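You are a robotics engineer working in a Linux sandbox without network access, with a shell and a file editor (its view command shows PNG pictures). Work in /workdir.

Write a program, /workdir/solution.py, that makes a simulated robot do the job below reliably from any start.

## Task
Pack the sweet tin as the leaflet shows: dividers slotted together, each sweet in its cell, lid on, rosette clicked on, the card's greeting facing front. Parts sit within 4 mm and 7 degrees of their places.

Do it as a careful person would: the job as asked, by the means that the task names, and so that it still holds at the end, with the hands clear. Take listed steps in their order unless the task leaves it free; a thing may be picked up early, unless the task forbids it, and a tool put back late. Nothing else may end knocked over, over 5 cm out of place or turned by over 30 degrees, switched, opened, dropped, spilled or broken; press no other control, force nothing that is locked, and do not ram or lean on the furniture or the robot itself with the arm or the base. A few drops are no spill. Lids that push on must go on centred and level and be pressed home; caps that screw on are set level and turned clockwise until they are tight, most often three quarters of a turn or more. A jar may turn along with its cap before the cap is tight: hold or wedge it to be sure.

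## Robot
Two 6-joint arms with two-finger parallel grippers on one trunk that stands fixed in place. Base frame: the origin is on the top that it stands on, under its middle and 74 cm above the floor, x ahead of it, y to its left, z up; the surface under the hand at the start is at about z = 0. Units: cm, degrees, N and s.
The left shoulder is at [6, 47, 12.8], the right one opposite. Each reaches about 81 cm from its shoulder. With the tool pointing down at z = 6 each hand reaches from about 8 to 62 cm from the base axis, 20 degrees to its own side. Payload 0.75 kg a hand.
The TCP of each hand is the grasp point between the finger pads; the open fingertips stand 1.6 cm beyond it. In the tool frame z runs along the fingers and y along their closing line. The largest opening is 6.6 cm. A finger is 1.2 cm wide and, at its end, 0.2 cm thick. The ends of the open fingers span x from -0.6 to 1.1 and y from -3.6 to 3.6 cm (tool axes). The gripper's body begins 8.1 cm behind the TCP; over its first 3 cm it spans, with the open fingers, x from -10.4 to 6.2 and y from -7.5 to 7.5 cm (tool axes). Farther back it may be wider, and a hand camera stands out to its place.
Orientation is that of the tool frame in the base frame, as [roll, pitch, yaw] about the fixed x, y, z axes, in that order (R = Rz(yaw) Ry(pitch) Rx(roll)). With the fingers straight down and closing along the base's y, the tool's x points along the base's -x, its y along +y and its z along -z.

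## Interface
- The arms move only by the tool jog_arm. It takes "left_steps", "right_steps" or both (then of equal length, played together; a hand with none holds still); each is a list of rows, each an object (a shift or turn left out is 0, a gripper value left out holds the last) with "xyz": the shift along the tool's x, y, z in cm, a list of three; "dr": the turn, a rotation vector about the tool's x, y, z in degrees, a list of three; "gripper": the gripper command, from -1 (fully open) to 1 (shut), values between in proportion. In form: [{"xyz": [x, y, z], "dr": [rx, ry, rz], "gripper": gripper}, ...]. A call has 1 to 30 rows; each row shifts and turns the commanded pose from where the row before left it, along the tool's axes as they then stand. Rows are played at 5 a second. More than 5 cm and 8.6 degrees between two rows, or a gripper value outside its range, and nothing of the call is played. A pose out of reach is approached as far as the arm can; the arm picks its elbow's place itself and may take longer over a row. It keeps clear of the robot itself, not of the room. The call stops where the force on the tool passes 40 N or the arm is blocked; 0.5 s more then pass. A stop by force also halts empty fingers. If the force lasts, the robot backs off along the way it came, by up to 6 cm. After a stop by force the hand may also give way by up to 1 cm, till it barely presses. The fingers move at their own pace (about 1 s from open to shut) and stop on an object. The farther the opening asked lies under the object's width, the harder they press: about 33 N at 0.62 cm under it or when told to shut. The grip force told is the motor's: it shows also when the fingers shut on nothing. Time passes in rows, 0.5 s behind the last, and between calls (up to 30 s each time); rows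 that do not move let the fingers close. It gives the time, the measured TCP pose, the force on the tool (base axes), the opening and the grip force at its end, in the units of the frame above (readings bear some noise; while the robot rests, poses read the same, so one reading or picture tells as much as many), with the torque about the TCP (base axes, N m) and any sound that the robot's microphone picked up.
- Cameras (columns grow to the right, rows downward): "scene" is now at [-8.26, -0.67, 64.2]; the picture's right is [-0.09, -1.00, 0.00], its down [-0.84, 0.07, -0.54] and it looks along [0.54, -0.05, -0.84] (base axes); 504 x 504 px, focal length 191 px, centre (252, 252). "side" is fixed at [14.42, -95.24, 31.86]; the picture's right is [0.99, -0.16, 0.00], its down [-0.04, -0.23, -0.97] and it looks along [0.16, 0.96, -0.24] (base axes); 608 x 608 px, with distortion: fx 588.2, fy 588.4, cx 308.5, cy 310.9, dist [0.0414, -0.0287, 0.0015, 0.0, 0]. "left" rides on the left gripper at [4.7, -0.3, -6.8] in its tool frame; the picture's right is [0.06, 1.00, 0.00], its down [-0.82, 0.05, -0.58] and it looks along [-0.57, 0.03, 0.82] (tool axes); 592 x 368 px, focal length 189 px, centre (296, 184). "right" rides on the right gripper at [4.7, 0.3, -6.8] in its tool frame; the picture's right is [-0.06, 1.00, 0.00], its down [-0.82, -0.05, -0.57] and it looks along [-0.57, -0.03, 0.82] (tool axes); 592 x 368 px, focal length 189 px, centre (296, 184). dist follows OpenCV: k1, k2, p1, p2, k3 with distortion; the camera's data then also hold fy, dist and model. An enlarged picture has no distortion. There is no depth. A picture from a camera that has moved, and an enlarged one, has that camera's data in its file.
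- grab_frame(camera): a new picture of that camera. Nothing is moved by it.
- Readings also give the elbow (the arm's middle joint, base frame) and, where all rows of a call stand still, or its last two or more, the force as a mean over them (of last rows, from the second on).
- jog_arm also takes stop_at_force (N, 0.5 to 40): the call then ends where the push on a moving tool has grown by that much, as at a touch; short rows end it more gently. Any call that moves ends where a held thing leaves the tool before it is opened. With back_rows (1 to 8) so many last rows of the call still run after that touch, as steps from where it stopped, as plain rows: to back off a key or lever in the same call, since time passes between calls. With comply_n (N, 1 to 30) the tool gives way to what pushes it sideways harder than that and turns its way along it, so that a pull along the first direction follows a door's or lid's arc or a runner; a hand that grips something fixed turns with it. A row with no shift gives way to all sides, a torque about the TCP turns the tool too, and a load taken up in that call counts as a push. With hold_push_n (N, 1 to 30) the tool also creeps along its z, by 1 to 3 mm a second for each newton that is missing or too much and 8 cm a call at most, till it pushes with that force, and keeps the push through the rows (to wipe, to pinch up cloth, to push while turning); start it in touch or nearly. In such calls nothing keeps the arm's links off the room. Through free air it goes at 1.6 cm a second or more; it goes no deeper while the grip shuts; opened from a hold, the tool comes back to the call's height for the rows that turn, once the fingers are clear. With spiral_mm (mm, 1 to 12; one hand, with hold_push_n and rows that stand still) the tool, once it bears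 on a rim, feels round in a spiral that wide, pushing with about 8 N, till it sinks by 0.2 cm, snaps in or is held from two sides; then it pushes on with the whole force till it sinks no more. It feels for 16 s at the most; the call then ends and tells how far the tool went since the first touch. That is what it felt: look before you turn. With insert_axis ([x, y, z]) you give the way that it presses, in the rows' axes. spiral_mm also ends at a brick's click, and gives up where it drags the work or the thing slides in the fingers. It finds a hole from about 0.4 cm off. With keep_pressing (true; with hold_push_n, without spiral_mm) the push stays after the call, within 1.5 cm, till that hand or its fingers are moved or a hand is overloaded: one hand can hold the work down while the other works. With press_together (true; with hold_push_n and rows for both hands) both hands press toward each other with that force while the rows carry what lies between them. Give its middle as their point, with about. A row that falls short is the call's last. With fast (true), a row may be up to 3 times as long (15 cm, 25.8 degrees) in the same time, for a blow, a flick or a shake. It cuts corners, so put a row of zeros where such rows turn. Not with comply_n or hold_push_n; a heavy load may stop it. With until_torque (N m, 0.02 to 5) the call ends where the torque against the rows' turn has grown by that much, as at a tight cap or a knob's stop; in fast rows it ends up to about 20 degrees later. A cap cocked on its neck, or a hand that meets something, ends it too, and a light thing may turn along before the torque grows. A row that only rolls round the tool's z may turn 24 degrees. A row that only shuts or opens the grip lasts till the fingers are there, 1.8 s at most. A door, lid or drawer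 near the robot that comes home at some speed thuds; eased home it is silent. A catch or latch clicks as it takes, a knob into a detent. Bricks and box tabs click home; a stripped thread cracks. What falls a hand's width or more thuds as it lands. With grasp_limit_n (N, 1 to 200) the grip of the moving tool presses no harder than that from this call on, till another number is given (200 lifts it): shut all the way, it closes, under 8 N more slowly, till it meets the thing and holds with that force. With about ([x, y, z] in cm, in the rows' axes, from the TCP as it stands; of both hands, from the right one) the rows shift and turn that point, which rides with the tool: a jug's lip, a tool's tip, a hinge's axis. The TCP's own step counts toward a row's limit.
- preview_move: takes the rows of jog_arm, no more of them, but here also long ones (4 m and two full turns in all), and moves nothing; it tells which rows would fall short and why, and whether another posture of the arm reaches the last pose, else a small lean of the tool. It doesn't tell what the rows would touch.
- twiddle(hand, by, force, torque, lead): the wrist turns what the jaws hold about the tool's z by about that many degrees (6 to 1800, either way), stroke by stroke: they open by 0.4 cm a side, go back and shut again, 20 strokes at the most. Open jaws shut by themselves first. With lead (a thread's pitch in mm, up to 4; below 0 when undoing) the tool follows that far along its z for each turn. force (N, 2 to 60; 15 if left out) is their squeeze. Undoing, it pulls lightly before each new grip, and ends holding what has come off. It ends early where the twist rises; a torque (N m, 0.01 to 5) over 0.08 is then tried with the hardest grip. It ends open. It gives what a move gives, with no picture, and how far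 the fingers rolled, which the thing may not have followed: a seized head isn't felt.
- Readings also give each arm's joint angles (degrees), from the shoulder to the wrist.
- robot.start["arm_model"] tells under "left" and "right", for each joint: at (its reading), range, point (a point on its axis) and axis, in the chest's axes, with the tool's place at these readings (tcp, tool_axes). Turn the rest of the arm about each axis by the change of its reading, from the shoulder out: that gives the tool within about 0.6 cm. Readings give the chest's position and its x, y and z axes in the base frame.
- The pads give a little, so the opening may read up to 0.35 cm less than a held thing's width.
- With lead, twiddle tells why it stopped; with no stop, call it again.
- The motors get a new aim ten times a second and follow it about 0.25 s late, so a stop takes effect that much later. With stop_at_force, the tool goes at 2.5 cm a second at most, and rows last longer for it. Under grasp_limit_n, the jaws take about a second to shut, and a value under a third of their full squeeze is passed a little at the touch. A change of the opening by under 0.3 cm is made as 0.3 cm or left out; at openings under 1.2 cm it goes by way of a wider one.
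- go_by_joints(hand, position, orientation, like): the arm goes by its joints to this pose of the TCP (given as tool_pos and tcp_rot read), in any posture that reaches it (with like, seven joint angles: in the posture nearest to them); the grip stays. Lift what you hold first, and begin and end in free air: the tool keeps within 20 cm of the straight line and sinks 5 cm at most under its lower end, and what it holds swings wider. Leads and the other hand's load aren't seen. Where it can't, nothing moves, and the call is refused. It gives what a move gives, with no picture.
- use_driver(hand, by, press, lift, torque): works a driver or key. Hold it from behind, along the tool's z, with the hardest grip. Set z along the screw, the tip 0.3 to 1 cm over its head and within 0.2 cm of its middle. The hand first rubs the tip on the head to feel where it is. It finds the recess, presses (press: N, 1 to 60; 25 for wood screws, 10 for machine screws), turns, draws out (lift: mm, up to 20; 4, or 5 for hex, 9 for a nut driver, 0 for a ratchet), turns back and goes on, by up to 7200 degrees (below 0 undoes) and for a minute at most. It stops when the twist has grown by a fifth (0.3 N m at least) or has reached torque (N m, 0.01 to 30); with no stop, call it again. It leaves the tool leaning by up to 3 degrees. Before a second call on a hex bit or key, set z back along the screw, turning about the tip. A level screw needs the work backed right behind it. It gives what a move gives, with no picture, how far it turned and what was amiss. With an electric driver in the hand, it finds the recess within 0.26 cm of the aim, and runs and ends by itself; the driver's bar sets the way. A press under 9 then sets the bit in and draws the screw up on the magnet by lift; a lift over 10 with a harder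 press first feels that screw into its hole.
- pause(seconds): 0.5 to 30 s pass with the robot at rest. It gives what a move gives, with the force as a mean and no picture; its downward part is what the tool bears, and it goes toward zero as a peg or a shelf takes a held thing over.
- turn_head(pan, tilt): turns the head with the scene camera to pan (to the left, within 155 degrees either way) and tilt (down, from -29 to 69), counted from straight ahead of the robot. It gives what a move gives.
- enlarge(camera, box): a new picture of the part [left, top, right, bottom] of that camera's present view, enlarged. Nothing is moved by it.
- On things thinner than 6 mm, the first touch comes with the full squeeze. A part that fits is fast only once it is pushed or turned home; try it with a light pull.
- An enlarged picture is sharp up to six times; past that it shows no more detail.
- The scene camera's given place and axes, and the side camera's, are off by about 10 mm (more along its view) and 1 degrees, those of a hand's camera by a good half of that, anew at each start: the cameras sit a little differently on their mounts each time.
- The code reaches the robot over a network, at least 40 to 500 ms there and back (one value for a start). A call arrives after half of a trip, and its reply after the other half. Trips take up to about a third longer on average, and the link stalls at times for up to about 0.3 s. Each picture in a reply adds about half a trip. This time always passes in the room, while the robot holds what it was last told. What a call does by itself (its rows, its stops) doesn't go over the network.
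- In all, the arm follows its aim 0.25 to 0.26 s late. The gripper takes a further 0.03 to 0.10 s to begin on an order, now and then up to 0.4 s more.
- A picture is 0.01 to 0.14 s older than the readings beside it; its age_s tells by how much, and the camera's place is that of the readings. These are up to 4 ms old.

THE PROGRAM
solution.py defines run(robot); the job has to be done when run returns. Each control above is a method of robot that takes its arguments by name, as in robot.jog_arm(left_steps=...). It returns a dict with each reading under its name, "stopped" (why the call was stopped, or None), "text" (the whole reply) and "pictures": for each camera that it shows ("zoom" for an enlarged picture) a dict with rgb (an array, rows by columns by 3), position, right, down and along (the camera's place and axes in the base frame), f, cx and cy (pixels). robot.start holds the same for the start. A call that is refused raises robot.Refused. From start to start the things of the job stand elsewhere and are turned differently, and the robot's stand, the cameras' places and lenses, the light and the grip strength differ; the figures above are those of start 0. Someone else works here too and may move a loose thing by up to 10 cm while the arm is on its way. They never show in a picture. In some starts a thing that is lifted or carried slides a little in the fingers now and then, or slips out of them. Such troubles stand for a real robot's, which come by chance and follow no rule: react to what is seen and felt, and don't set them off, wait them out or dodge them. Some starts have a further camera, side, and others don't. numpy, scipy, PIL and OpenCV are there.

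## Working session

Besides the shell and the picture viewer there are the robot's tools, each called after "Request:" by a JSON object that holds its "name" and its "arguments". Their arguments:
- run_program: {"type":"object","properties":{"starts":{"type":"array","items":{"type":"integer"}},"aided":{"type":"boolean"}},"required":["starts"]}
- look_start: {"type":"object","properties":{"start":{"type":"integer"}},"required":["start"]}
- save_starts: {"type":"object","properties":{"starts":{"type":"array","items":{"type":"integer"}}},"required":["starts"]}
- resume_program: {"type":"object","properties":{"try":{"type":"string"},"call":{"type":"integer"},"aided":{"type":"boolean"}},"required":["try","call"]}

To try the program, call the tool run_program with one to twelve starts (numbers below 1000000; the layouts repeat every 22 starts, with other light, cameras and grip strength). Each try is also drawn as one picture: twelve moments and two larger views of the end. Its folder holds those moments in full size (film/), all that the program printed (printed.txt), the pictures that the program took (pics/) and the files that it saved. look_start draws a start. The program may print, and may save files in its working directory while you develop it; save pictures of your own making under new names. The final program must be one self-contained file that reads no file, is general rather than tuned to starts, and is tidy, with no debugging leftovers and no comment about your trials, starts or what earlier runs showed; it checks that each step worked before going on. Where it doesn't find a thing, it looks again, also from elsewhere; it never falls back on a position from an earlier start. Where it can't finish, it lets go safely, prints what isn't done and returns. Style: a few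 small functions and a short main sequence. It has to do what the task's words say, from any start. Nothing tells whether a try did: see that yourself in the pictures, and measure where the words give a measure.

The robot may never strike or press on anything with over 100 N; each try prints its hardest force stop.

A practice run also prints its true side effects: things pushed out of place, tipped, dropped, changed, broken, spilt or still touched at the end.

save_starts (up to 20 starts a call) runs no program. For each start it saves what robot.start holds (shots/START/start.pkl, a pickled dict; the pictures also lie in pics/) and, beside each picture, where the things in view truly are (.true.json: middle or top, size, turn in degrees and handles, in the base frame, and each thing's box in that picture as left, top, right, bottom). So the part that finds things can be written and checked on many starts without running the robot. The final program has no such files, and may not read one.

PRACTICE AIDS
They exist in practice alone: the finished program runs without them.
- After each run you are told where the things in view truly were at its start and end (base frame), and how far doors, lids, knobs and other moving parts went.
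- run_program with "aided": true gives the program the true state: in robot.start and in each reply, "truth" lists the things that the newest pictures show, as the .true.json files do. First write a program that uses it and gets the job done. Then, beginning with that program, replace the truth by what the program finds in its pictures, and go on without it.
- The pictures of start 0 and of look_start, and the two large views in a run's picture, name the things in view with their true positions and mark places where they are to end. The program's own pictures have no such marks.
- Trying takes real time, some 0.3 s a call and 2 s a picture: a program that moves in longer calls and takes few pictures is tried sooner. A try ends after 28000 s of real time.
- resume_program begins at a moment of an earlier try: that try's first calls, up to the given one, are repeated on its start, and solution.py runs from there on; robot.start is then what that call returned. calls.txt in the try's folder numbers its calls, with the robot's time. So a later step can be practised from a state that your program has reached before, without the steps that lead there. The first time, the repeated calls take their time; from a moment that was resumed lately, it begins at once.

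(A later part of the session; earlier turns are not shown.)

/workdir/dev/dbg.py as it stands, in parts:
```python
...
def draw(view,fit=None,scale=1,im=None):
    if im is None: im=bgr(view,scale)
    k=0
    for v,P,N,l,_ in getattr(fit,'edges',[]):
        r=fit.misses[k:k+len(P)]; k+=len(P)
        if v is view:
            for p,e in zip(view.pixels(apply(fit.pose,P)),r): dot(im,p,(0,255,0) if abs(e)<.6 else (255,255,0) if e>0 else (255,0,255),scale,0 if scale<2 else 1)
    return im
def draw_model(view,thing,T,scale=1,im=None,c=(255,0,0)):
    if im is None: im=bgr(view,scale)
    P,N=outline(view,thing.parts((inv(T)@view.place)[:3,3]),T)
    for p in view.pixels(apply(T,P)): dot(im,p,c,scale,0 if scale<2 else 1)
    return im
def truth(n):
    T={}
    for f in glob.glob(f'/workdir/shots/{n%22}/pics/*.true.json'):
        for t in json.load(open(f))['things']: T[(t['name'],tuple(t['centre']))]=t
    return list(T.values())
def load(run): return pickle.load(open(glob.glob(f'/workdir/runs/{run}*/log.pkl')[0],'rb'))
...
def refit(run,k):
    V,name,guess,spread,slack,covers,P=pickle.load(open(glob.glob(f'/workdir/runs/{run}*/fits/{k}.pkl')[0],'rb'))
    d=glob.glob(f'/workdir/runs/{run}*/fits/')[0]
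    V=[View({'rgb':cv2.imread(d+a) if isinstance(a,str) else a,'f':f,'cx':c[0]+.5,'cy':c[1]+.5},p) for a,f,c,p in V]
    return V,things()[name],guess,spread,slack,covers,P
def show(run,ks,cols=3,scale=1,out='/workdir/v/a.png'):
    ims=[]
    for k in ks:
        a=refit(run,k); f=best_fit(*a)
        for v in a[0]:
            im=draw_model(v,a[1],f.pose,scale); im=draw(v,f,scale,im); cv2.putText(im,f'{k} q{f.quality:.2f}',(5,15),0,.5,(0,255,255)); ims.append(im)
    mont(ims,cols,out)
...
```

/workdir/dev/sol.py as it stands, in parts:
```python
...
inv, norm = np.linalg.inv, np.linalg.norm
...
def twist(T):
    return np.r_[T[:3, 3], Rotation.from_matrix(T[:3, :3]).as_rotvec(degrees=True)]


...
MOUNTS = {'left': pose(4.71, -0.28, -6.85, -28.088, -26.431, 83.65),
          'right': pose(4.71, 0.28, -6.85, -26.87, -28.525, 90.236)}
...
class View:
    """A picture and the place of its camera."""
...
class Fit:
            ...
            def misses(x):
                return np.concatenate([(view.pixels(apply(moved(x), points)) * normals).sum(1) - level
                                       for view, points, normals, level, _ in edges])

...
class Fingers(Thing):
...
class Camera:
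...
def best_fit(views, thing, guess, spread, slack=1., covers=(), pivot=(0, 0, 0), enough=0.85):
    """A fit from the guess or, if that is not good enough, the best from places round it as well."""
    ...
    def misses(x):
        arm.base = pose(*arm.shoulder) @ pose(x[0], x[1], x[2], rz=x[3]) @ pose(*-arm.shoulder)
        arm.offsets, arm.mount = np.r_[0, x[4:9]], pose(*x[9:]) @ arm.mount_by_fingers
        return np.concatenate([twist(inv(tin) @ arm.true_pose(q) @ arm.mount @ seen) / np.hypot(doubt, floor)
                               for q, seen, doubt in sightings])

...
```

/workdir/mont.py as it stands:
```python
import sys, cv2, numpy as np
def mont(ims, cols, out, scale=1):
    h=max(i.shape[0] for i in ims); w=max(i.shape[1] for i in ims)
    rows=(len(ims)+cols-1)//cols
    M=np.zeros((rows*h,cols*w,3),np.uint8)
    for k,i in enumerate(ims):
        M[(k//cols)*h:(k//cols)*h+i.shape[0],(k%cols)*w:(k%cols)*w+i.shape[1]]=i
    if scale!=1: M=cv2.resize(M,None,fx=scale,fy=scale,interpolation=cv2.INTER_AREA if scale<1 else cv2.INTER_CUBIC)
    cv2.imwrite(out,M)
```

```bash
cd /workdir && ls runs | tail -8; cat dev/base.py; ls runs/034_start18 | head -30; grep -v '^$' runs/034_start18/printed.txt | sed -n '/STATE s7/,$p' | cut -c1-220 | head -120
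```

```text
030_start1
031_start17
032_start17
033_start1
034_start0
034_start13
034_start18
034_start3
import numpy as np, cv2, pickle
from scipy.spatial.transform import Rotation as Rot
def pose(p=(0,0,0), R=None):
    T=np.eye(4); T[:3,3]=p
    if R is not None: T[:3,:3]=R
    return T
def rotv(v): return Rot.from_rotvec(v).as_matrix()
def eul(e): return Rot.from_euler('xyz',e,degrees=True).as_matrix()
def down(yaw=0): return eul([180,0,180+yaw])
inv=np.linalg.inv
def vec(T): return np.r_[T[:3,3],Rot.from_matrix(T[:3,:3]).as_rotvec(degrees=True)]
class Kin:
    def __init__(s,start,h):
        m=start['arm_model'][h]; k=[0,1,3,4,5,6]; s.k=k
        c=np.array(start['chest position'])
        s.q0=np.radians(m['at'])[k]; s.pt=np.array(m['point'])[k]+c
        s.ax=np.array(m['axis'])[k]; s.ax/=np.linalg.norm(s.ax,axis=1)[:,None]
        s.T0=pose(np.array(m['tcp'])+c,Rot.from_matrix(np.array(m['tool_axes']).T).as_matrix())
    def fk(s,q):
        T=np.eye(4); A=[];P=[]
        for a,p,d in zip(s.ax,s.pt,q-s.q0):
            A.append(T[:3,:3]@a); P.append(T[:3,:3]@p+T[:3,3])
            R=rotv(a*d); T=T@pose(p-R@p,R)
        T=T@s.T0; A=np.array(A); P=np.array(P)
        return T,np.vstack([np.cross(A,T[:3,3]-P).T,A.T])
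    def ik(s,T,q):
        q=np.array(q,float)
        for _ in range(30):
            F,J=s.fk(q)
            e=np.r_[T[:3,3]-F[:3,3],Rot.from_matrix(T[:3,:3]@F[:3,:3].T).as_rotvec()]
            d=np.linalg.solve(J.T@J+1e-6*np.eye(6),J.T@e); q+=d*min(1,0.3/(abs(d).max()+1e-12))
            if abs(d).max()<1e-7: break
        return q
class Rec:
    def __init__(s,robot): s.r=robot; s.start=robot.start; s.Refused=robot.Refused; s.log=[('start',{},robot.start,{})]; s.note={}
    def __getattr__(s,n):
        def f(**k):
            r=getattr(s.r,n)(**k); s.log.append((n,k,{a:b for a,b in r.items() if a!='pictures'},dict(s.note))); return r
        return f
    def save(s): pickle.dump(s.log,open('log.pkl','wb'))
class Arm:
    def __init__(s,robot,h):
        s.robot=robot; s.h=h; s.kin=Kin(robot.start,h); s.r=robot.start; s.cmd=s.read()
    def read(s): return pose(s.r[s.h+'_tool_pos'],eul(s.r[s.h+'_tcp_rot']))
    def go(s,T):
        s.robot.note[s.h]=T.copy()
        s.r=s.robot.go_by_joints(hand=s.h,position=T[:3,3].tolist(),orientation=Rot.from_matrix(T[:3,:3]).as_euler('xyz',degrees=True).tolist()); s.cmd=T.copy()
    def jog(s,T,step=2.0,still=0,**kw):
        d=vec(inv(s.cmd)@T); n=int(max(1,np.ceil(np.linalg.norm(d[:3])/step),np.ceil(np.linalg.norm(d[3:])/8)))
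        rows=[];A=s.cmd
        for i in range(1,n+1):
            B=s.cmd@pose(d[:3]*i/n,rotv(np.radians(d[3:])*i/n)); v=vec(inv(A)@B); A=B
            rows.append({'xyz':v[:3].tolist(),'dr':v[3:].tolist()})
        s.robot.note[s.h]=T.copy()
        s.r=s.robot.jog_arm(**{s.h+'_steps':rows+[{}]*still},**kw); s.cmd=T.copy()
        if s.r['stopped']: print('STOP',s.r['stopped'])
    def grip(s,g,**kw):
        s.r=s.robot.jog_arm(**{s.h+'_steps':[{'gripper':g}]},**kw)
    def show(s,tag=''):
        r=s.r;h=s.h
        print(tag,r['time'],r[h+'_tool_pos'],r[h+'_tcp_rot'],r[h+'_ft_force'],r[h+'_grip_width'],r[h+'_finger_force'],r['stopped'],[l for l in r['text'].split('\n') if not l.startswith(('left','right','time','chest','head'))])
def proj(p, X):
    d=np.asarray(X,float)-p['position']; z=d@p['along']
    return np.stack([p['cx']+p['f']*(d@p['right'])/z, p['cy']+p['f']*(d@p['down'])/z],-1)
def zoom(robot,cam,p,X,w):
    u,v=proj(p,X); H,W=p['rgb'].shape[:2]; h=w*H/W
    u=min(max(u,w/2),W-w/2); v=min(max(v,h/2),H-h/2)
    return robot.enlarge(camera=cam,box=[int(u-w/2),int(v-h/2),int(u-w/2)+int(w),int(v-h/2)+int(h)])['pictures']['zoom']
def gravity(kin,q):
    T=np.eye(4); A=[];P=[]
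    for a,p,d in zip(kin.ax,kin.pt,q-kin.q0):
        A.append(T[:3,:3]@a); P.append(T[:3,:3]@p+T[:3,3]); R=rotv(a*d); T=T@pose(p-R@p,R)
    T=T@kin.T0
    masses=[(1,0.8,0.3*P[1]+0.7*P[2]),(2,0.73,0.4*P[2]+0.6*P[4]),(4,0.12,0.5*(P[4]+P[5])),(5,0.6,T[:3,:3]@[-0.7,0,-9.5]+T[:3,3])]
    return np.array([sum(-0.098*m*np.cross(A[j],c-P[j])[2] for k,m,c in masses if k>=j) for j in range(6)])
calls.txt
film
film.png
fits
log.pkl
pics
printed.txt
solution.py
state_s0.pkl
state_s1.pkl
state_s2.pkl
state_s3.pkl
state_s4.pkl
state_s5.pkl
state_s6.pkl
state_s7.pkl
state_s8.pkl
STATE s7 call 489 time 707.8
plan carrot barfi left 0.28 [ 12.    31.06   0.34   0.    -0.   -75.  ] [ 19.79   2.27   0.6    0.     0.   -45.52] [ 0. -0.  0.]
  #146 carrot barfi q0.99 n193 d [-0.23  0.11 -0.2   0.   -0.   -0.  ]
  #147 carrot barfi q0.98 n205 d [-0.   -0.02 -0.01  0.   -0.   -0.  ]
  #148 carrot barfi q0.94 n215 d [ 0.    0.02  0.02 -0.    0.   -0.  ]
took carrot barfi 3.37 [-0.08 -0.06 -0.04 -0.16 -0.21  0.03]
  #149 tin q0.90 n223 d [-0.11 -0.05  0.03 -0.42  0.17  0.22]
  #150 carrot barfi q0.88 n217 d [-0.    0.09 -0.    0.    0.   -0.  ]
stage 0 miss [ 0.1   0.08  0.37  0.28 -0.22  0.02] held [-0.5   0.09 -3.74 -0.16  0.21  0.03]
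  #151 tin q0.92 n226 d [ 0.    0.02  0.03 -0.51  0.25  0.01]
  #152 carrot barfi q0.91 n217 d [-0. -0.  0.  0.  0. -0.]
stage 0 miss [-0.03  0.02 -0.    0.06 -0.17  0.02] held [-0.51  0.08 -3.74 -0.16  0.21  0.03]
  #153 tin q0.91 n268 d [-0.02 -0.01  0.05 -0.72  0.23 -0.01]
  #154 carrot barfi q0.90 n218 d [-0.02 -0.01  0.04  0.    0.   -0.  ]
stage 1 miss [-0.   -0.1   0.1  -0.13 -0.17  0.17] held [-0.53  0.07 -3.69 -0.16  0.21  0.03]
down [-0.02  0.03  0.03  0.19  0.24  0.11] [1.2, -4.9, -0.3]
  #155 tin q0.92 n239 d [ 0.    0.02  0.05 -0.6   0.31 -0.01]
  #156 carrot barfi q0.99 n194 d [-0.01  0.03 -0.11  0.   -0.   -0.  ]
inspect carrot barfi 0.99 [-0.01  0.03 -0.11  0.   -0.   -0.  ]
STATE s8 call 524 time 761.8
  #157 scene besan laddoo q0.98 n42 [35.4  31.01  0.43 -0.  ]
  #158 scene besan laddoo q0.95 n86 [35.66 19.55  0.35 -0.  ]
  #159 scene besan laddoo q0.99 n78 [19.71 22.58 -0.1   0.  ]
  #164 scene besan laddoo q0.98 n45 [35.55 31.11  0.24 -0.  ]
  #165 scene besan laddoo q0.98 n86 [35.7  19.57  0.31 -0.  ]
plan besan laddoo left 0.28 [ 19.71  22.58  -0.1    0.     0.   -60.  ] [ 19.79   7.9    0.6    0.     0.   -60.31] [ 0. -0.  0.]
  #167 besan laddoo q0.88 n281 d [-0.09 -0.1   0.17 -0.   -0.    0.  ]
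  #168 besan laddoo q0.87 n284 d [-0.04 -0.01  0.03  0.   -0.    0.  ]
  #169 besan laddoo q0.86 n249 d [ 0.01  0.01  0.01 -0.   -0.    0.  ]
took besan laddoo 3.0 [-0.04 -0.02  0.06  0.12 -0.22 -0.14]
TROUBLE the fingers did not close on the besan laddoo
  #170 tin q0.92 n450 d [ 0.11  0.75  0.    0.01  0.12 -0.29]
tin [ 19.75  -0.41   0.    -0.    -0.   -90.29] berth [ 20.   -0.4   0.    0.    0.  -90. ]
  #171 scene besan laddoo q1.00 n44 [35.37 30.98  0.4  -0.  ]
  #172 scene besan laddoo q0.98 n86 [35.74 19.58  0.21 -0.  ]
  #173 scene besan laddoo q0.97 n80 [19.74 22.59 -0.15 -0.  ]
  #178 scene besan laddoo q0.98 n45 [35.49 31.07  0.25 -0.  ]
  #180 scene besan laddoo q0.97 n86 [35.73 19.58  0.22 -0.  ]
plan besan laddoo left 0.28 [ 19.74  22.59  -0.15   0.     0.   -60.  ] [ 19.79   7.84   0.6    0.     0.   -60.29] [ 0. -0.  0.]
  #181 besan laddoo q0.87 n284 d [-0.09 -0.08  0.2  -0.   -0.    0.  ]
  #182 besan laddoo q0.85 n289 d [-0.04 -0.01  0.07  0.   -0.    0.  ]
  #183 besan laddoo q0.83 n263 d [ 0.03  0.   -0.02 -0.   -0.    0.  ]
took besan laddoo 2.61 [-0.07 -0.02 -0.15  0.03 -0.04  0.18]
TROUBLE the fingers did not close on the besan laddoo
  #184 tin q0.94 n440 d [-0.23  0.74 -0.    0.   -0.01  2.71]
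tin [ 19.75  -0.41   0.    -0.    -0.   -90.29] berth [ 20.   -0.4   0.    0.    0.  -90. ]
  #185 scene besan laddoo q1.00 n44 [35.37 30.98  0.41 -0.  ]
  #186 scene besan laddoo q0.99 n87 [35.75 19.59  0.2  -0.  ]
  #187 scene besan laddoo q0.97 n78 [19.83 22.65 -0.22 -0.  ]
  #192 scene besan laddoo q1.00 n45 [35.46 31.04  0.29 -0.  ]
  #193 scene besan laddoo q0.99 n87 [35.78 19.6   0.16 -0.  ]
plan besan laddoo left 0.28 [ 19.83  22.65  -0.22  -0.     0.   -60.  ] [ 19.79   7.84   0.6    0.     0.   -60.29] [ 0. -0.  0.]
  #195 besan laddoo q0.87 n284 d [-0.05 -0.14  0.29  0.   -0.    0.  ]
  #196 besan laddoo q0.86 n277 d [-0.04 -0.    0.06  0.   -0.    0.  ]
  #197 besan laddoo q0.84 n250 d [-0.01  0.01 -0.03 -0.   -0.    0.  ]
took besan laddoo 2.87 [-0.06 -0.01 -0.04  0.04 -0.14  0.17]
TROUBLE the fingers did not close on the besan laddoo
  #198 tin q0.92 n450 d [ 0.11  0.75  0.   -0.01 -0.01 -0.29]
tin [ 19.75  -0.41   0.    -0.    -0.   -90.29] berth [ 20.   -0.4   0.    0.    0.  -90. ]
  #199 scene besan laddoo q0.98 n44 [35.38 30.99  0.4  -0.  ]
  #200 scene besan laddoo q1.00 n84 [35.59 19.52  0.42  0.  ]
  #201 scene besan laddoo q1.00 n79 [19.87 22.63 -0.13  0.  ]
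  #205 scene besan laddoo q0.96 n45 [35.48 31.06  0.27 -0.  ]
  #206 scene besan laddoo q0.99 n85 [35.65 19.55  0.33 -0.  ]
plan besan laddoo left 0.28 [ 19.87  22.63  -0.13   0.     0.   -60.  ] [ 19.79   7.84   0.6    0.     0.   -60.29] [ 0. -0.  0.]
  #209 besan laddoo q0.91 n277 d [-0.09 -0.1   0.2   0.   -0.    0.  ]
  #210 besan laddoo q0.87 n295 d [-0.04  0.03  0.03  0.   -0.    0.  ]
  #211 besan laddoo q0.86 n242 d [ 0.03 -0.04 -0.02 -0.   -0.    0.  ]
took besan laddoo 2.57 [-0.08  0.07 -0.17  0.06 -0.34 -0.13]
TROUBLE the fingers did not close on the besan laddoo
  #212 tin q0.93 n450 d [ 0.1   0.75 -0.    0.    0.04 -0.28]
tin [ 19.75  -0.4    0.    -0.    -0.   -90.28] berth [ 20.   -0.4   0.    0.    0.  -90. ]
  #213 scene besan laddoo q0.98 n44 [35.38 30.99  0.39 -0.  ]
  #214 scene besan laddoo q0.98 n86 [35.72 19.58  0.23 -0.  ]
  #215 scene besan laddoo q1.00 n80 [19.94 22.65 -0.05  0.  ]
  #220 scene besan laddoo q0.98 n45 [35.46 31.04  0.28 -0.  ]
  #221 scene besan laddoo q0.99 n86 [35.72 19.58  0.23 -0.  ]
plan besan laddoo left 0.28 [ 19.94  22.65  -0.05   0.    -0.   -60.  ] [ 19.79   7.85   0.6    0.     0.   -60.28] [ 0. -0.  0.]
  #223 besan laddoo q0.89 n275 d [-0.09 -0.05  0.08 -0.   -0.    0.  ]
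  #224 besan laddoo q0.86 n285 d [-0.    0.02  0.09  0.   -0.    0.  ]
  #225 besan laddoo q0.83 n258 d [-0.01  0.01 -0.02 -0.   -0.    0.  ]
took besan laddoo 2.9 [-0.12 -0.   -0.03  0.15 -0.05 -0.03]
TROUBLE the fingers did not close on the besan laddoo
  #226 tin q0.93 n449 d [ 0.1   0.75 -0.    0.   -0.01 -0.29]
tin [ 19.75  -0.4    0.    -0.    -0.   -90.29] berth [ 20.   -0.4   0.    0.    0.  -90. ]
  #227 scene besan laddoo q0.98 n44 [35.36 30.97  0.42 -0.  ]
  #228 scene besan laddoo q0.98 n86 [35.69 19.57  0.28 -0.  ]
  #229 scene besan laddoo q1.00 n79 [19.99 22.64  0.06 -0.  ]
  #234 scene besan laddoo q1.00 n44 [35.39 31.    0.37 -0.  ]
  #236 scene besan laddoo q0.99 n87 [35.75 19.59  0.2  -0.  ]
plan besan laddoo left 0.28 [ 19.99  22.64   0.06   0.     0.   -60.  ] [ 19.79   7.85   0.6    0.     0.   -60.29] [ 0. -0.  0.]
  #237 besan laddoo q0.89 n284 d [-0.13  0.01 -0.    0.   -0.    0.  ]
  #238 besan laddoo q0.89 n282 d [-0.01  0.02  0.06  0.   -0.    0.  ]
  #239 besan laddoo q0.88 n251 d [-0.   -0.   -0.04 -0.   -0.    0.  ]
took besan laddoo 2.67 [-0.17 -0.02 -0.13  0.08 -0.45 -0.04]
TROUBLE the fingers did not close on the besan laddoo
Not done, as the fingers did not close on the besan laddoo: besan laddoo, besan laddoo, besan laddoo, pista peda, pista peda, pista peda, coconut laddoo, coconut laddoo, coconut laddoo, lid, rosette, card
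Traceback (most recent call last):
  File "solution.py", line 6, in run
    try: exp.main(robot)
         ~~~~~~~~^^^^^^^
  File "/workdir/dev/exp.py", line 4, in main
    sol.run(robot)
    ~~~~~~~^^^^^^^
  File "/workdir/dev/sol.py", line 1214, in run
    bench.park()
    ~~~~~~~~~~^^
  File "/workdir/dev/sol.py", line 861, in park
    arm.park()
    ~~~~~~~~^^
  File "/workdir/dev/sol.py", line 271, in park
    self.travel(T, 8)
    ~~~~~~~~~~~^^^^^^
  File "/workdir/dev/sol.py", line 265, in travel
    self.rise(height - self.tool[2, 3], 2.)
    ~~~~~~~~~^^^^^^^^^^^^^^^^^^^^^^^^^^^^^^
```

```bash
cd /workdir && cat > t21.py <<'E'
import sys; sys.path.insert(0,'dev')
from dbg import *
show('034_start18',[167,169,183,239],cols=4)
for t in truth(18): print(t['name'],t['centre'],t.get('size'))
E
python t21.py; tail -5 runs/034_start18/printed.txt | head -3; grep -v '^$' runs/034_start18/printed.txt | tail -12
```

```text
sweet tin [42.4, 1.3, 2.3] [22.6, 17.1, 4.6]
long divider [38.5, 39.8, 1.6] [21.8, 0.2, 2.4]
long divider [38.5, 43.3, 1.6] [21.8, 0.2, 2.4]
short divider [25.3, -23.0, 1.6] [16.3, 0.2, 2.4]
short divider [28.7, -23.0, 1.6] [16.3, 0.2, 2.4]
short divider [32.1, -23.0, 1.6] [16.3, 0.2, 2.4]
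carrot barfi [11.6, 32.8, 1.7] [3.8, 3.8, 3.3]
pista peda [19.2, 40.1, 1.7] [3.8, 3.8, 3.3]
coconut laddoo [49.0, 18.8, 2.1] [3.8, 3.8, 3.3]
carrot barfi [28.0, 25.8, 2.1] [3.8, 3.8, 3.3]
besan laddoo [19.3, 24.2, 1.7] [3.8, 3.8, 3.3]
carrot barfi [28.0, 32.8, 2.1] [3.8, 3.8, 3.3]
besan laddoo [35.3, 21.3, 2.1] [3.8, 3.8, 3.3]
pista peda [42.0, 25.8, 2.1] [3.8, 3.8, 3.3]
coconut laddoo [49.0, 25.8, 2.1] [3.8, 3.8, 3.3]
besan laddoo [35.0, 32.8, 2.1] [3.8, 3.8, 3.3]
    self.jog(rows[first:first + 30])
    ~~~~~~~~^^^^^^^^^^^^^^^^^^^^^^^^
  File "/workdir/dev/sol.py", line 184, in jog
    ~~~~~~~~~^^^^^^^^^^^^^^^^^^^^^^^^^^^^^^
  File "/workdir/dev/sol.py", line 255, in rise
    self.move(raised(self.tool, height), pace)
    ~~~~~~~~~^^^^^^^^^^^^^^^^^^^^^^^^^^^^^^^^^
  File "/workdir/dev/sol.py", line 238, in move
    ways = self.play(self.route(goal, pace))
  File "/workdir/dev/sol.py", line 214, in play
    self.jog(rows[first:first + 30])
    ~~~~~~~~^^^^^^^^^^^^^^^^^^^^^^^^
  File "/workdir/dev/sol.py", line 184, in jog
    raise Trouble('the %s arm fell short: %s' % (self.side, stopped or 'out of reach'))
sol.Trouble: the left arm fell short: stopped in row 3 (left hand): the held thing left the tool; the commanded pose is now the measured one
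```

View /workdir/v/a.png

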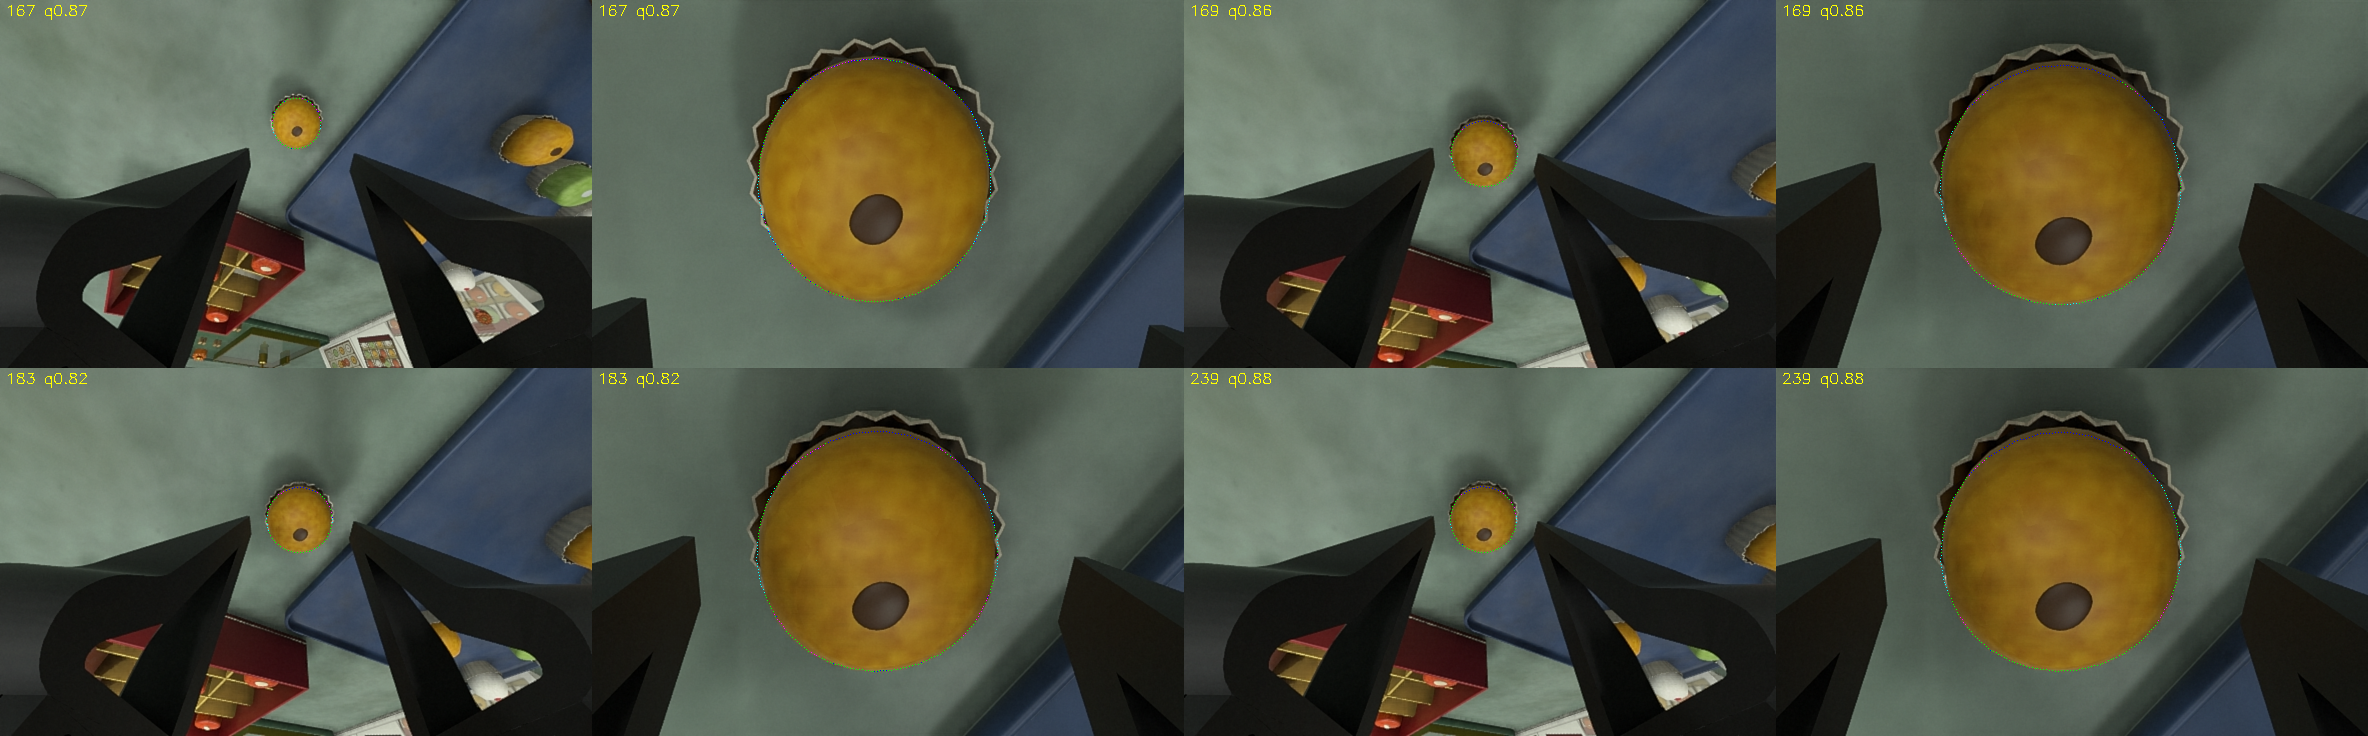

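```bash
cd /workdir && cat > t21.py <<'E'
import sys; sys.path.insert(0,'dev')
from dbg import *
for r in ['034_start0','034_start3','034_start13','034_start18']:
    b,_,_=pickle.load(open(f'runs/{r}/state_s0.pkl','rb'))
    for a in b.arms:
        print(r,a.side,twist(a.mount_by_fingers@inv(MOUNTS[a.side])),twist(a.mount@inv(a.mount_by_fingers)),a.offsets,twist(a.base))
b,_,_=pickle.load(open(f'runs/034_start18/state_s8.pkl','rb'))
a=b.arms[0]
V=refit('034_start18',169)[0]
ims=[]
for v in V:
    v.place=a.mount
    ims.append(draw_model(v,Fingers(5.0),np.eye(4),2,c=(0,255,255)))
mont(ims,2,'v/a.png')
E
python t21.py; grep -h -E 'took|calibrated' runs/034_start18/printed.txt runs/034_start0/printed.txt| cut -c1-120
```

```text
034_start0 left [ 1.1  -0.11  0.01 -0.28  0.05 -0.22] [-0.06  0.01 -0.02 -0.03  0.12  0.  ] [ 0.   -0.09 -0.71  1.21 -2.74 -0.03] [-1.12  0.49  0.05  0.    0.    0.47]
034_start0 right [ 0.28  0.71  0.18  0.28  0.21 -0.43] [-0.03  0.   -0.02 -0.14  0.05 -0.01] [ 0.    0.19 -0.71  0.29  0.74 -1.51] [-0.01  0.7   0.08  0.    0.   -0.39]
034_start3 left [ 0.33  0.25  0.43  0.06 -0.07 -0.51] [-0.04  0.03 -0.01  0.07 -0.09 -0.01] [ 0.    0.24 -0.34  4.45  0.63  1.16] [1.95 0.6  0.1  0.   0.   1.52]
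034_start3 right [-0.44 -0.36  0.46 -0.11  0.63 -0.02] [-0.01 -0.04 -0.02 -0.08 -0.04  0.  ] [ 0.    0.3  -1.09  3.04  0.48  0.47] [ 1.19  0.64  0.17  0.    0.   -2.16]
034_start13 left [-0.43 -0.02  1.12 -0.1  -0.02 -0.22] [-0.03  0.01 -0.01  0.18 -0.12 -0.01] [ 0.   -0.34  0.19  1.46  3.68  1.05] [ 0.27  0.6   0.03  0.    0.   -0.04]
034_start13 right [-0.17 -0.14 -0.46  0.14 -0.27 -0.04] [-0.03  0.01 -0.02 -0.1   0.01  0.01] [ 0.    0.39 -0.5   0.57  1.97  1.59] [-0.76  0.68  0.18  0.    0.   -1.06]
034_start18 left [ 0.28 -0.18 -0.45 -0.45  0.51  0.83] [-0.09 -0.01  0.02  0.   -0.18 -0.02] [0.   0.54 0.46 1.97 0.96 3.7 ] [ 1.34 -1.66 -0.06  0.    0.    0.44]
034_start18 right [-0.88 -0.68  0.45  0.13  0.61 -0.03] [-0.02 -0.01 -0.02 -0.05  0.02 -0.01] [ 0.   -0.02 -0.22  5.43 -1.07 -1.02] [ 1.15 -1.69  0.19  0.    0.   -2.92]
calibrated right 3 0.9 [ 0.   -0.24 -0.36  6.08 -0.25 -1.53] [ 1.72 -1.14  0.08  0.    0.   -3.4 ]
took tin 0.26 [ 0.07  0.   -0.11  0.06 -0.03 -0.1 ]
calibrated left 6 1.3 [0.   0.54 0.46 1.97 0.96 3.7 ] [ 1.34 -1.66 -0.06  0.    0.    0.44]
calibrated right 6 1.22 [ 0.   -0.02 -0.22  5.43 -1.07 -1.02] [ 1.15 -1.69  0.19  0.    0.   -2.92]
took long divider 0.07 [-0.08 -0.06 -0.    0.26 -0.04 -0.13]
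took long divider 0.07 [ 0.07 -0.06 -0.01  0.28 -0.18 -0.23]
took short divider 0.07 [-0.01 -0.01 -0.05  0.16  0.05  0.06]
took short divider 0.1 [0.08 0.04 0.36 0.06 0.1  0.12]
took short divider 0.1 [-0.11  0.04  0.06  0.03  0.06 -0.02]
took carrot barfi 3.4 [-0.04 -0.02  0.02  0.06  0.08  0.07]
took carrot barfi 3.4 [ 0.04 -0.02  0.06 -0.13  0.06  0.13]
took carrot barfi 3.37 [-0.08 -0.06 -0.04 -0.16 -0.21  0.03]
took besan laddoo 3.0 [-0.04 -0.02  0.06  0.12 -0.22 -0.14]
took besan laddoo 2.61 [-0.07 -0.02 -0.15  0.03 -0.04  0.18]
took besan laddoo 2.87 [-0.06 -0.01 -0.04  0.04 -0.14  0.17]
took besan laddoo 2.57 [-0.08  0.07 -0.17  0.06 -0.34 -0.13]
took besan laddoo 2.9 [-0.12 -0.   -0.03  0.15 -0.05 -0.03]
took besan laddoo 2.67 [-0.17 -0.02 -0.13  0.08 -0.45 -0.04]
calibrated left 3 0.42 [ 0.   -0.03 -0.97  0.98 -2.1   0.34] [-1.15  0.41 -0.    0.    0.    0.22]
took tin 0.28 [-0.03 -0.01  0.11  0.07 -0.   -0.1 ]
calibrated left 6 0.78 [ 0.   -0.09 -0.71  1.21 -2.74 -0.03] [-1.12  0.49  0.05  0.    0.    0.47]
calibrated right 6 1.61 [ 0.    0.19 -0.71  0.29  0.74 -1.51] [-0.01  0.7   0.08  0.    0.   -0.39]
took long divider 0.07 [ 0.    0.06 -0.01 -0.2   0.01 -0.02]
took long divider 0.07 [-0.21 -0.06  0.03 -0.14 -0.05 -0.12]
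took short divider 0.07 [-0.01 -0.01 -0.15  0.2   0.02  0.05]
took short divider 0.07 [ 0.01 -0.06 -0.16  0.17 -0.03 -0.17]
took short divider 0.07 [-0.09 -0.08 -0.06  0.01  0.03  0.  ]
took carrot barfi 3.52 [-0.07 -0.14 -0.04  0.04 -0.11 -0.09]
took carrot barfi 3.52 [ 0.   -0.08 -0.06 -0.14 -0.29  0.15]
took carrot barfi 3.52 [ 0.01 -0.   -0.02  0.04 -0.36 -0.  ]
took besan laddoo 3.4 [-0.06 -0.01 -0.13 -0.   -0.25  0.03]
took besan laddoo 3.45 [-0.01 -0.12 -0.16 -0.08 -0.35 -0.1 ]
took besan laddoo 3.4 [-0.05 -0.08 -0.05 -0.01 -0.04  0.22]
took pista peda 3.5 [-0.07 -0.12 -0.02  0.04  0.06 -0.1 ]
took pista peda 3.52 [ 0.03  0.01 -0.09  0.09 -0.09  0.01]
took pista peda 3.47 [ 0.03 -0.04 -0.19 -0.04  0.17 -0.11]
took coconut laddoo 3.45 [ 0.18  0.04 -0.04 -0.11 -0.01  0.05]
took coconut laddoo 3.45 [-0.08 -0.01 -0.04  0.1  -0.21 -0.17]
took coconut laddoo 3.45 [ 0.01  0.01 -0.05 -0.06  0.06  0.25]
```

View /workdir/v/a.png

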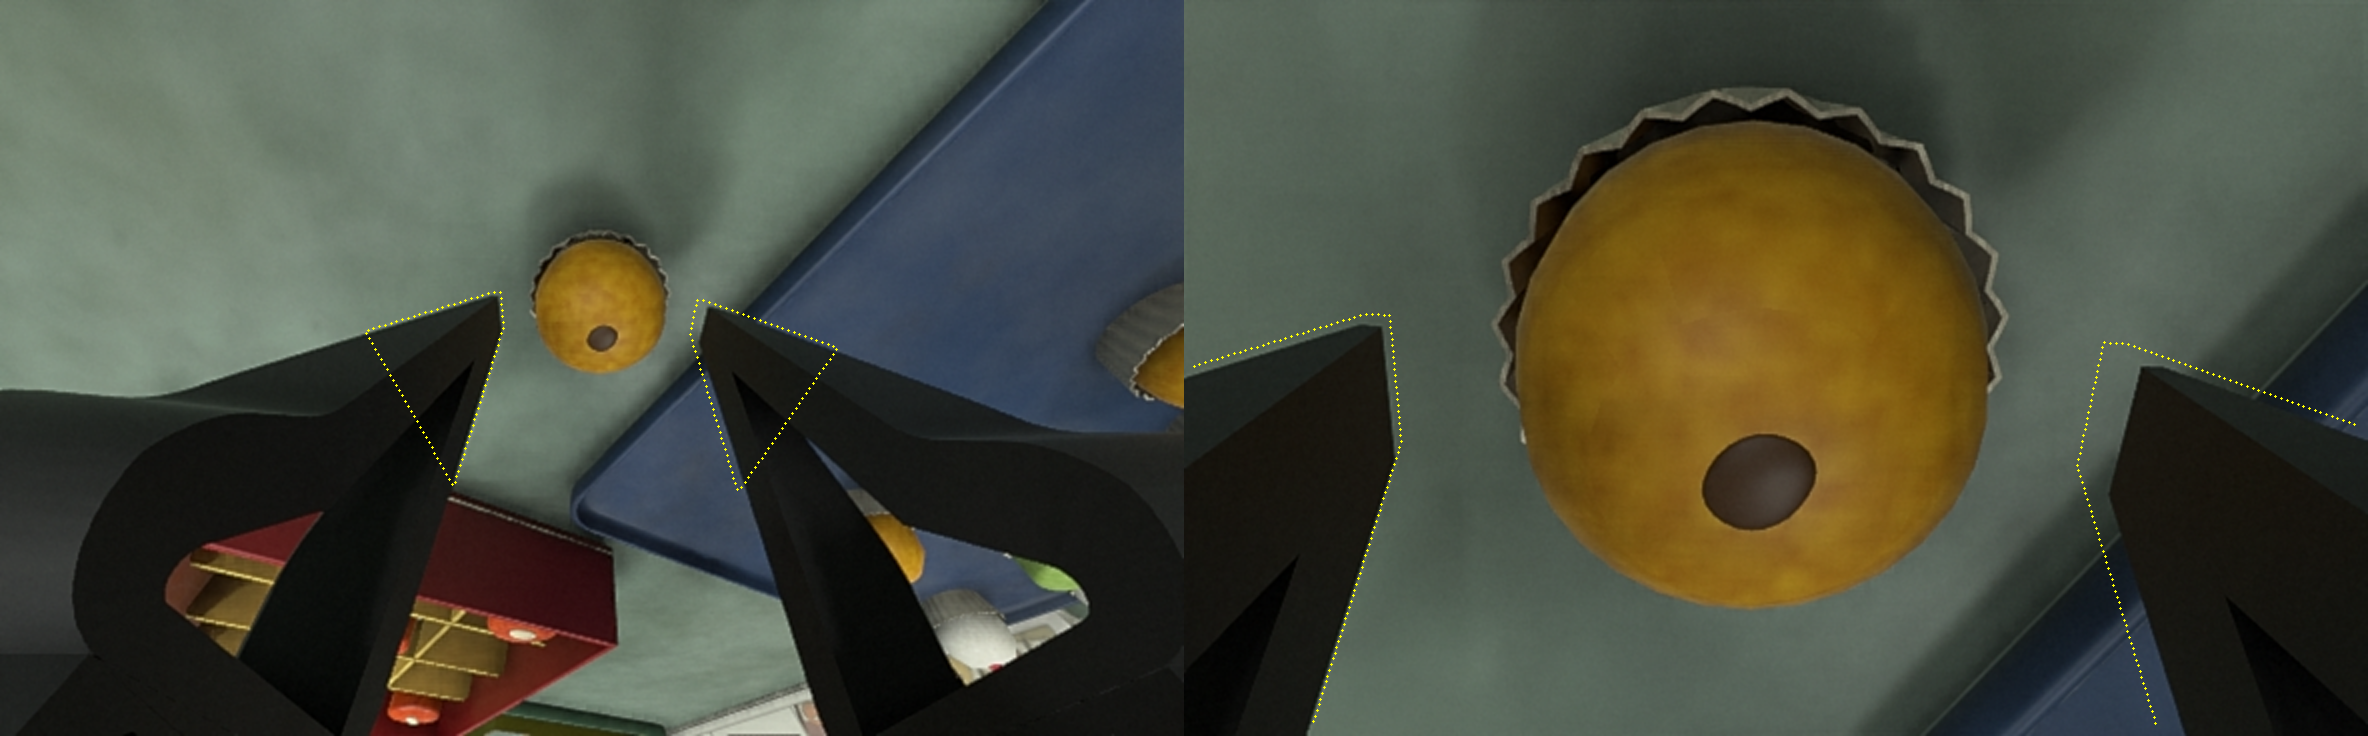

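```bash
cd /workdir && ls runs/034_start18/pics | head -30; ls runs/034_start18/pics | wc -l; head -20 runs/034_start18/calls.txt | cut -c1-200; cat runs/034_start18/pics/*left.json | head -c 1200; du -sh runs; df -h . | tail -1
```

```text
000_left.json
000_left.png
000_right.json
000_right.png
000_scene.json
000_scene.png
000_side.json
000_side.png
007_scene.json
007_scene.png
008_zoom.json
008_zoom.png
009_scene.json
009_scene.png
010_zoom.json
010_zoom.png
011_zoom.json
011_zoom.png
012_zoom.json
012_zoom.png
013_zoom.json
013_zoom.png
014_zoom.json
014_zoom.png
015_zoom.json
015_zoom.png
017_left.json
017_left.png
018_zoom.json
018_zoom.png
730
1 1.3 s turn_head
2 2.3 s go_by_joints
3 5.4 s jog_arm
4 6.4 s go_by_joints
5 9.8 s jog_arm
6 10.1 s grab_frame
7 11.1 s enlarge
8 11.6 s grab_frame
9 12.0 s enlarge
10 12.4 s enlarge
11 12.8 s enlarge
12 13.2 s enlarge
13 13.6 s enlarge
14 14.0 s enlarge
15 15.7 s jog_arm
16 15.9 s grab_frame
17 16.4 s enlarge
18 18.6 s jog_arm
19 18.8 s grab_frame
20 19.2 s enlarge
{"position": [28.49, 12.19, 32.32], "right": [-0.0596, 0.9982, 0.0088], "down": [0.8221, 0.044, 0.5676], "along": [0.5662, 0.0411, -0.8233], "f": 189.1, "cx": 296.0, "cy": 184.0, "age_s": 0.023}{"position": [23.34, 37.45, 28.9], "right": [0.2837, 0.9589, -0.0005], "down": [0.7799, -0.2305, 0.582], "along": [0.558, -0.1656, -0.8132], "f": 189.1, "cx": 296.0, "cy": 184.0, "age_s": 0.038}{"position": [19.18, 10.22, 18.87], "right": [0.9981, 0.0619, 0.0006], "down": [0.0502, -0.8147, 0.5777], "along": [0.0362, -0.5765, -0.8162], "f": 189.1, "cx": 296.0, "cy": 184.0, "age_s": 0.028}{"position": [22.31, 18.91, 21.77], "right": [0.9795, -0.1953, 0.0493], "down": [-0.1712, -0.6784, 0.7144], "along": [-0.106, -0.7082, -0.6979], "f": 189.1, "cx": 296.0, "cy": 184.0, "age_s":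 0.024}{"position": [10.37, 6.36, 18.57], "right": [0.02, 0.9994, -0.0283], "down": [0.7932, 0.0015, 0.609], "along": [0.6087, -0.0346, -0.7927], "f": 189.1, "cx": 296.0, "cy": 184.0, "age_s": 0.044}{"position": [17.65, -2.66, 20.87], "right": [-0.8554, 0.5152, -0.0536], "down": [0.4859, 0.834, 0.2616], "along": [0.1795, 0.1977, -0.9637], "f": 189.1, "cx": 296.0, "cy": 184.0, "age_s": 0.047}{"position": [28.25, 8.06, 19.63.0G	runs
/dev/vda        252G  4.9G   77G   6% /
```

```bash
cd /workdir && cat >> dev/dbg.py <<'E'
def pic(run,call):
    f=glob.glob(f'/workdir/runs/{run}*/pics/{call+1:03d}_*.png')[0]
    p=json.load(open(f[:-4]+'.json')); p['rgb']=cv2.imread(f)[...,::-1]; return p
E
cat > t21.py <<'E'
import sys; sys.path.insert(0,'dev')
from dbg import *
ims=[]
for r in ['034_start18','034_start0','034_start3','034_start13']:
    log=load(r)
    for side in('left','right'):
        k=[i for i,l in enumerate(log) if l[0]=='grab_frame' and l[1]['camera']==side][0]
        op=log[k-1][2][side+'_grip_width']
        V=[View(pic(r,c),MOUNTS[side]) for c in(k,k+1)]
        F=Fingers(op)
        f=best_fit(V,F,np.eye(4),(0.5, 0.5, 0.5, 0.12, 0.12, 0.12), 1.1, enough=1)
        print(r,side,op,log[k][2].get(side+'_grip_width'),log[k+1][2].get(side+'_grip_width'),log[k+2][2].get(side+'_grip_width'),round(f.quality,2),twist(inv(f.pose)),f.doubt,f.misses.std().round(2))
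        if r=='034_start18' or side=='left' and r=='034_start0': ims+=[draw(v,f,2,draw_model(v,F,f.pose,2)) for v in V]
mont(ims,2,'v/a.png')
E
python t21.py
```

```text
034_start18 left 4.29 None None 4.29 0.75 [ 0.28 -0.18 -0.45 -0.45  0.51  0.83] [0.01 0.01 0.03 0.22 0.17 0.17] 1.39Traceback (most recent call last):
  File "/workdir/t21.py", line 9, in <module>
    V=[View(pic(r,c),MOUNTS[side]) for c in(k,k+1)]
            ~~~^^^^^
  File "/workdir/dev/dbg.py", line 136, in pic
    f=glob.glob(f'/workdir/runs/{run}*/pics/{call+1:03d}_*.png')[0]
      ~~~~~~~~~~~~~~~~~~~~~~~~~~~~~~~~~~~~~~~~~~~~~~~~~~~~~~~~~~^^^
IndexError: list index out of range
```

View /workdir/v/a.png

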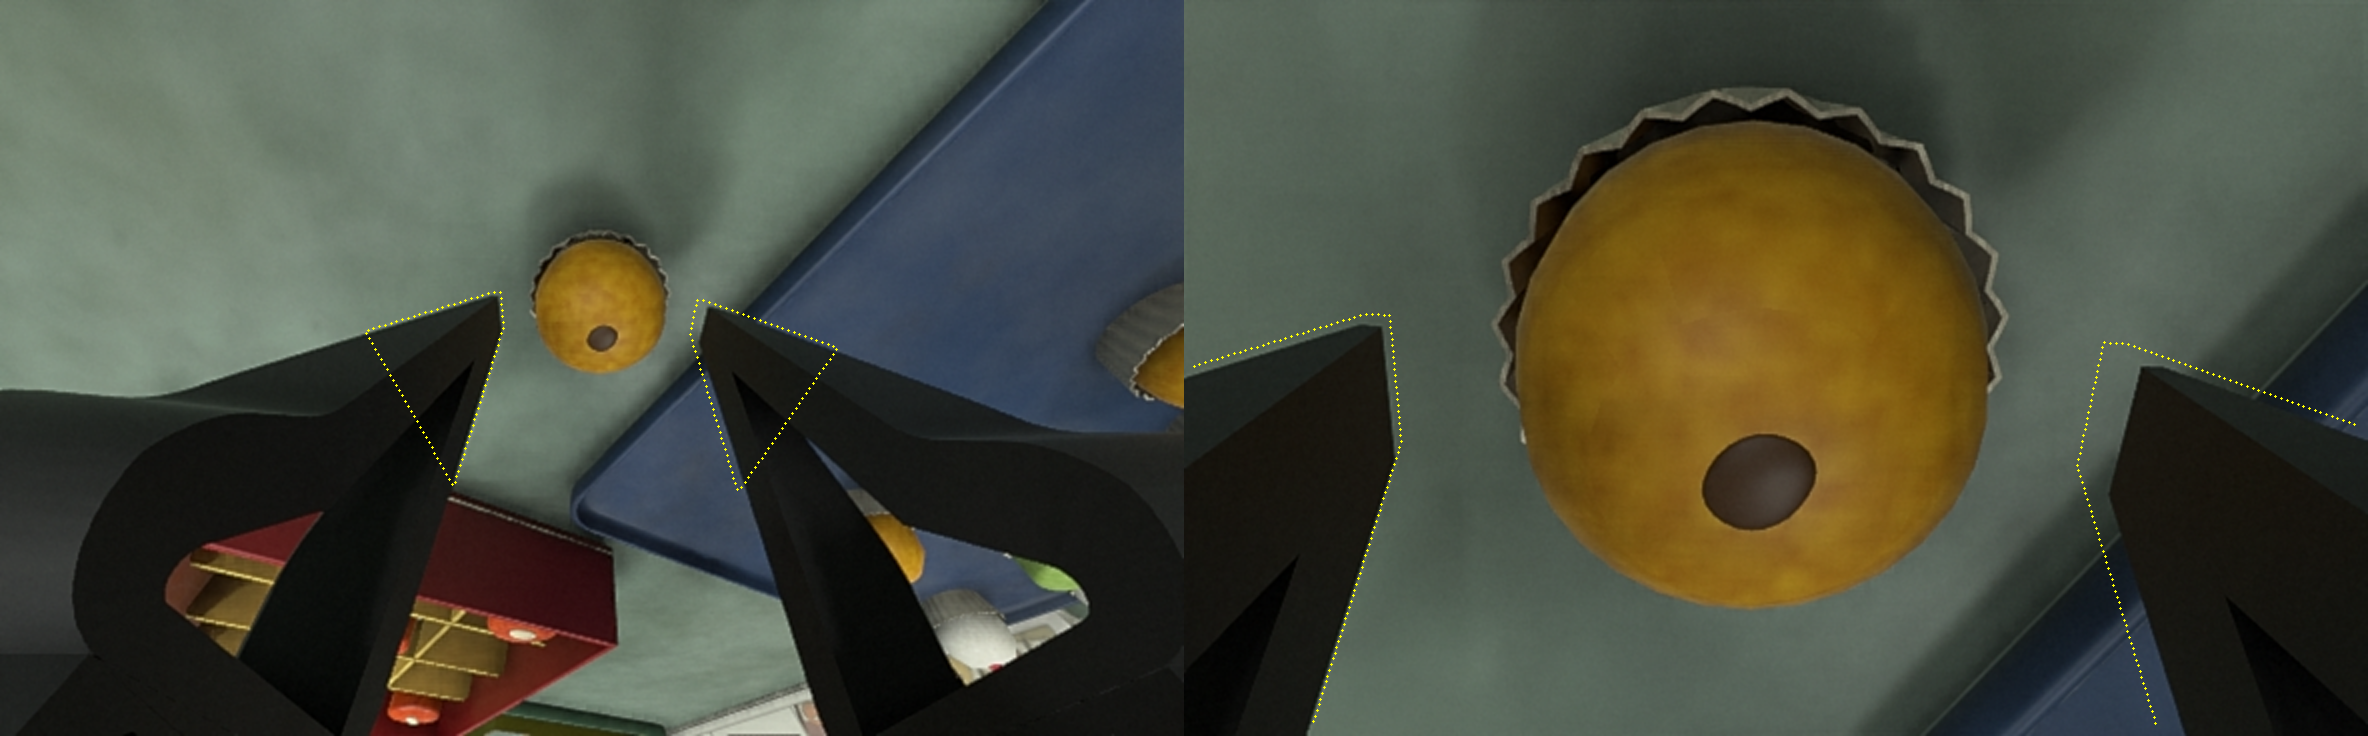

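```bash
cd /workdir && ls runs/034_start18/pics | grep png | sed -n 12,26p | tr '\n' ' '; python - <<'E'
import sys; sys.path.insert(0,'dev')
from dbg import *
log=load('034_start18')
print([(i,l[0],l[1].get('camera')) for i,l in enumerate(log[:34])])
E
```

```text
014_zoom.png 015_zoom.png 017_left.png 018_zoom.png 021_right.png 022_zoom.png 027_right.png 030_right.png 034_right.png 038_right.png 047_right.png 049_right.png 061_scene.png 062_zoom.png 067_left.png [(0, 'start', None), (1, 'turn_head', None), (2, 'go_by_joints', None), (3, 'jog_arm', None), (4, 'go_by_joints', None), (5, 'jog_arm', None), (6, 'grab_frame', 'scene'), (7, 'enlarge', 'scene'), (8, 'grab_frame', 'scene'), (9, 'enlarge', 'scene'), (10, 'enlarge', 'scene'), (11, 'enlarge', 'scene'), (12, 'enlarge', 'scene'), (13, 'enlarge', 'scene'), (14, 'enlarge', 'scene'), (15, 'jog_arm', None), (16, 'grab_frame', 'left'), (17, 'enlarge', 'left'), (18, 'jog_arm', None), (19, 'grab_frame', 'right'), (20, 'enlarge', 'right'), (21, 'jog_arm', None), (22, 'preview_move', None), (23, 'jog_arm', None), (24, 'grab_frame', 'right'), (25, 'preview_move', None), (26, 'jog_arm', None), (27, 'grab_frame', 'right'), (28, 'preview_move', None), (29, 'jog_arm', None), (30, 'grab_frame', 'right'), (31, 'jog_arm', None), (32, 'jog_arm', None), (33, 'grab_frame', 'right')]
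```

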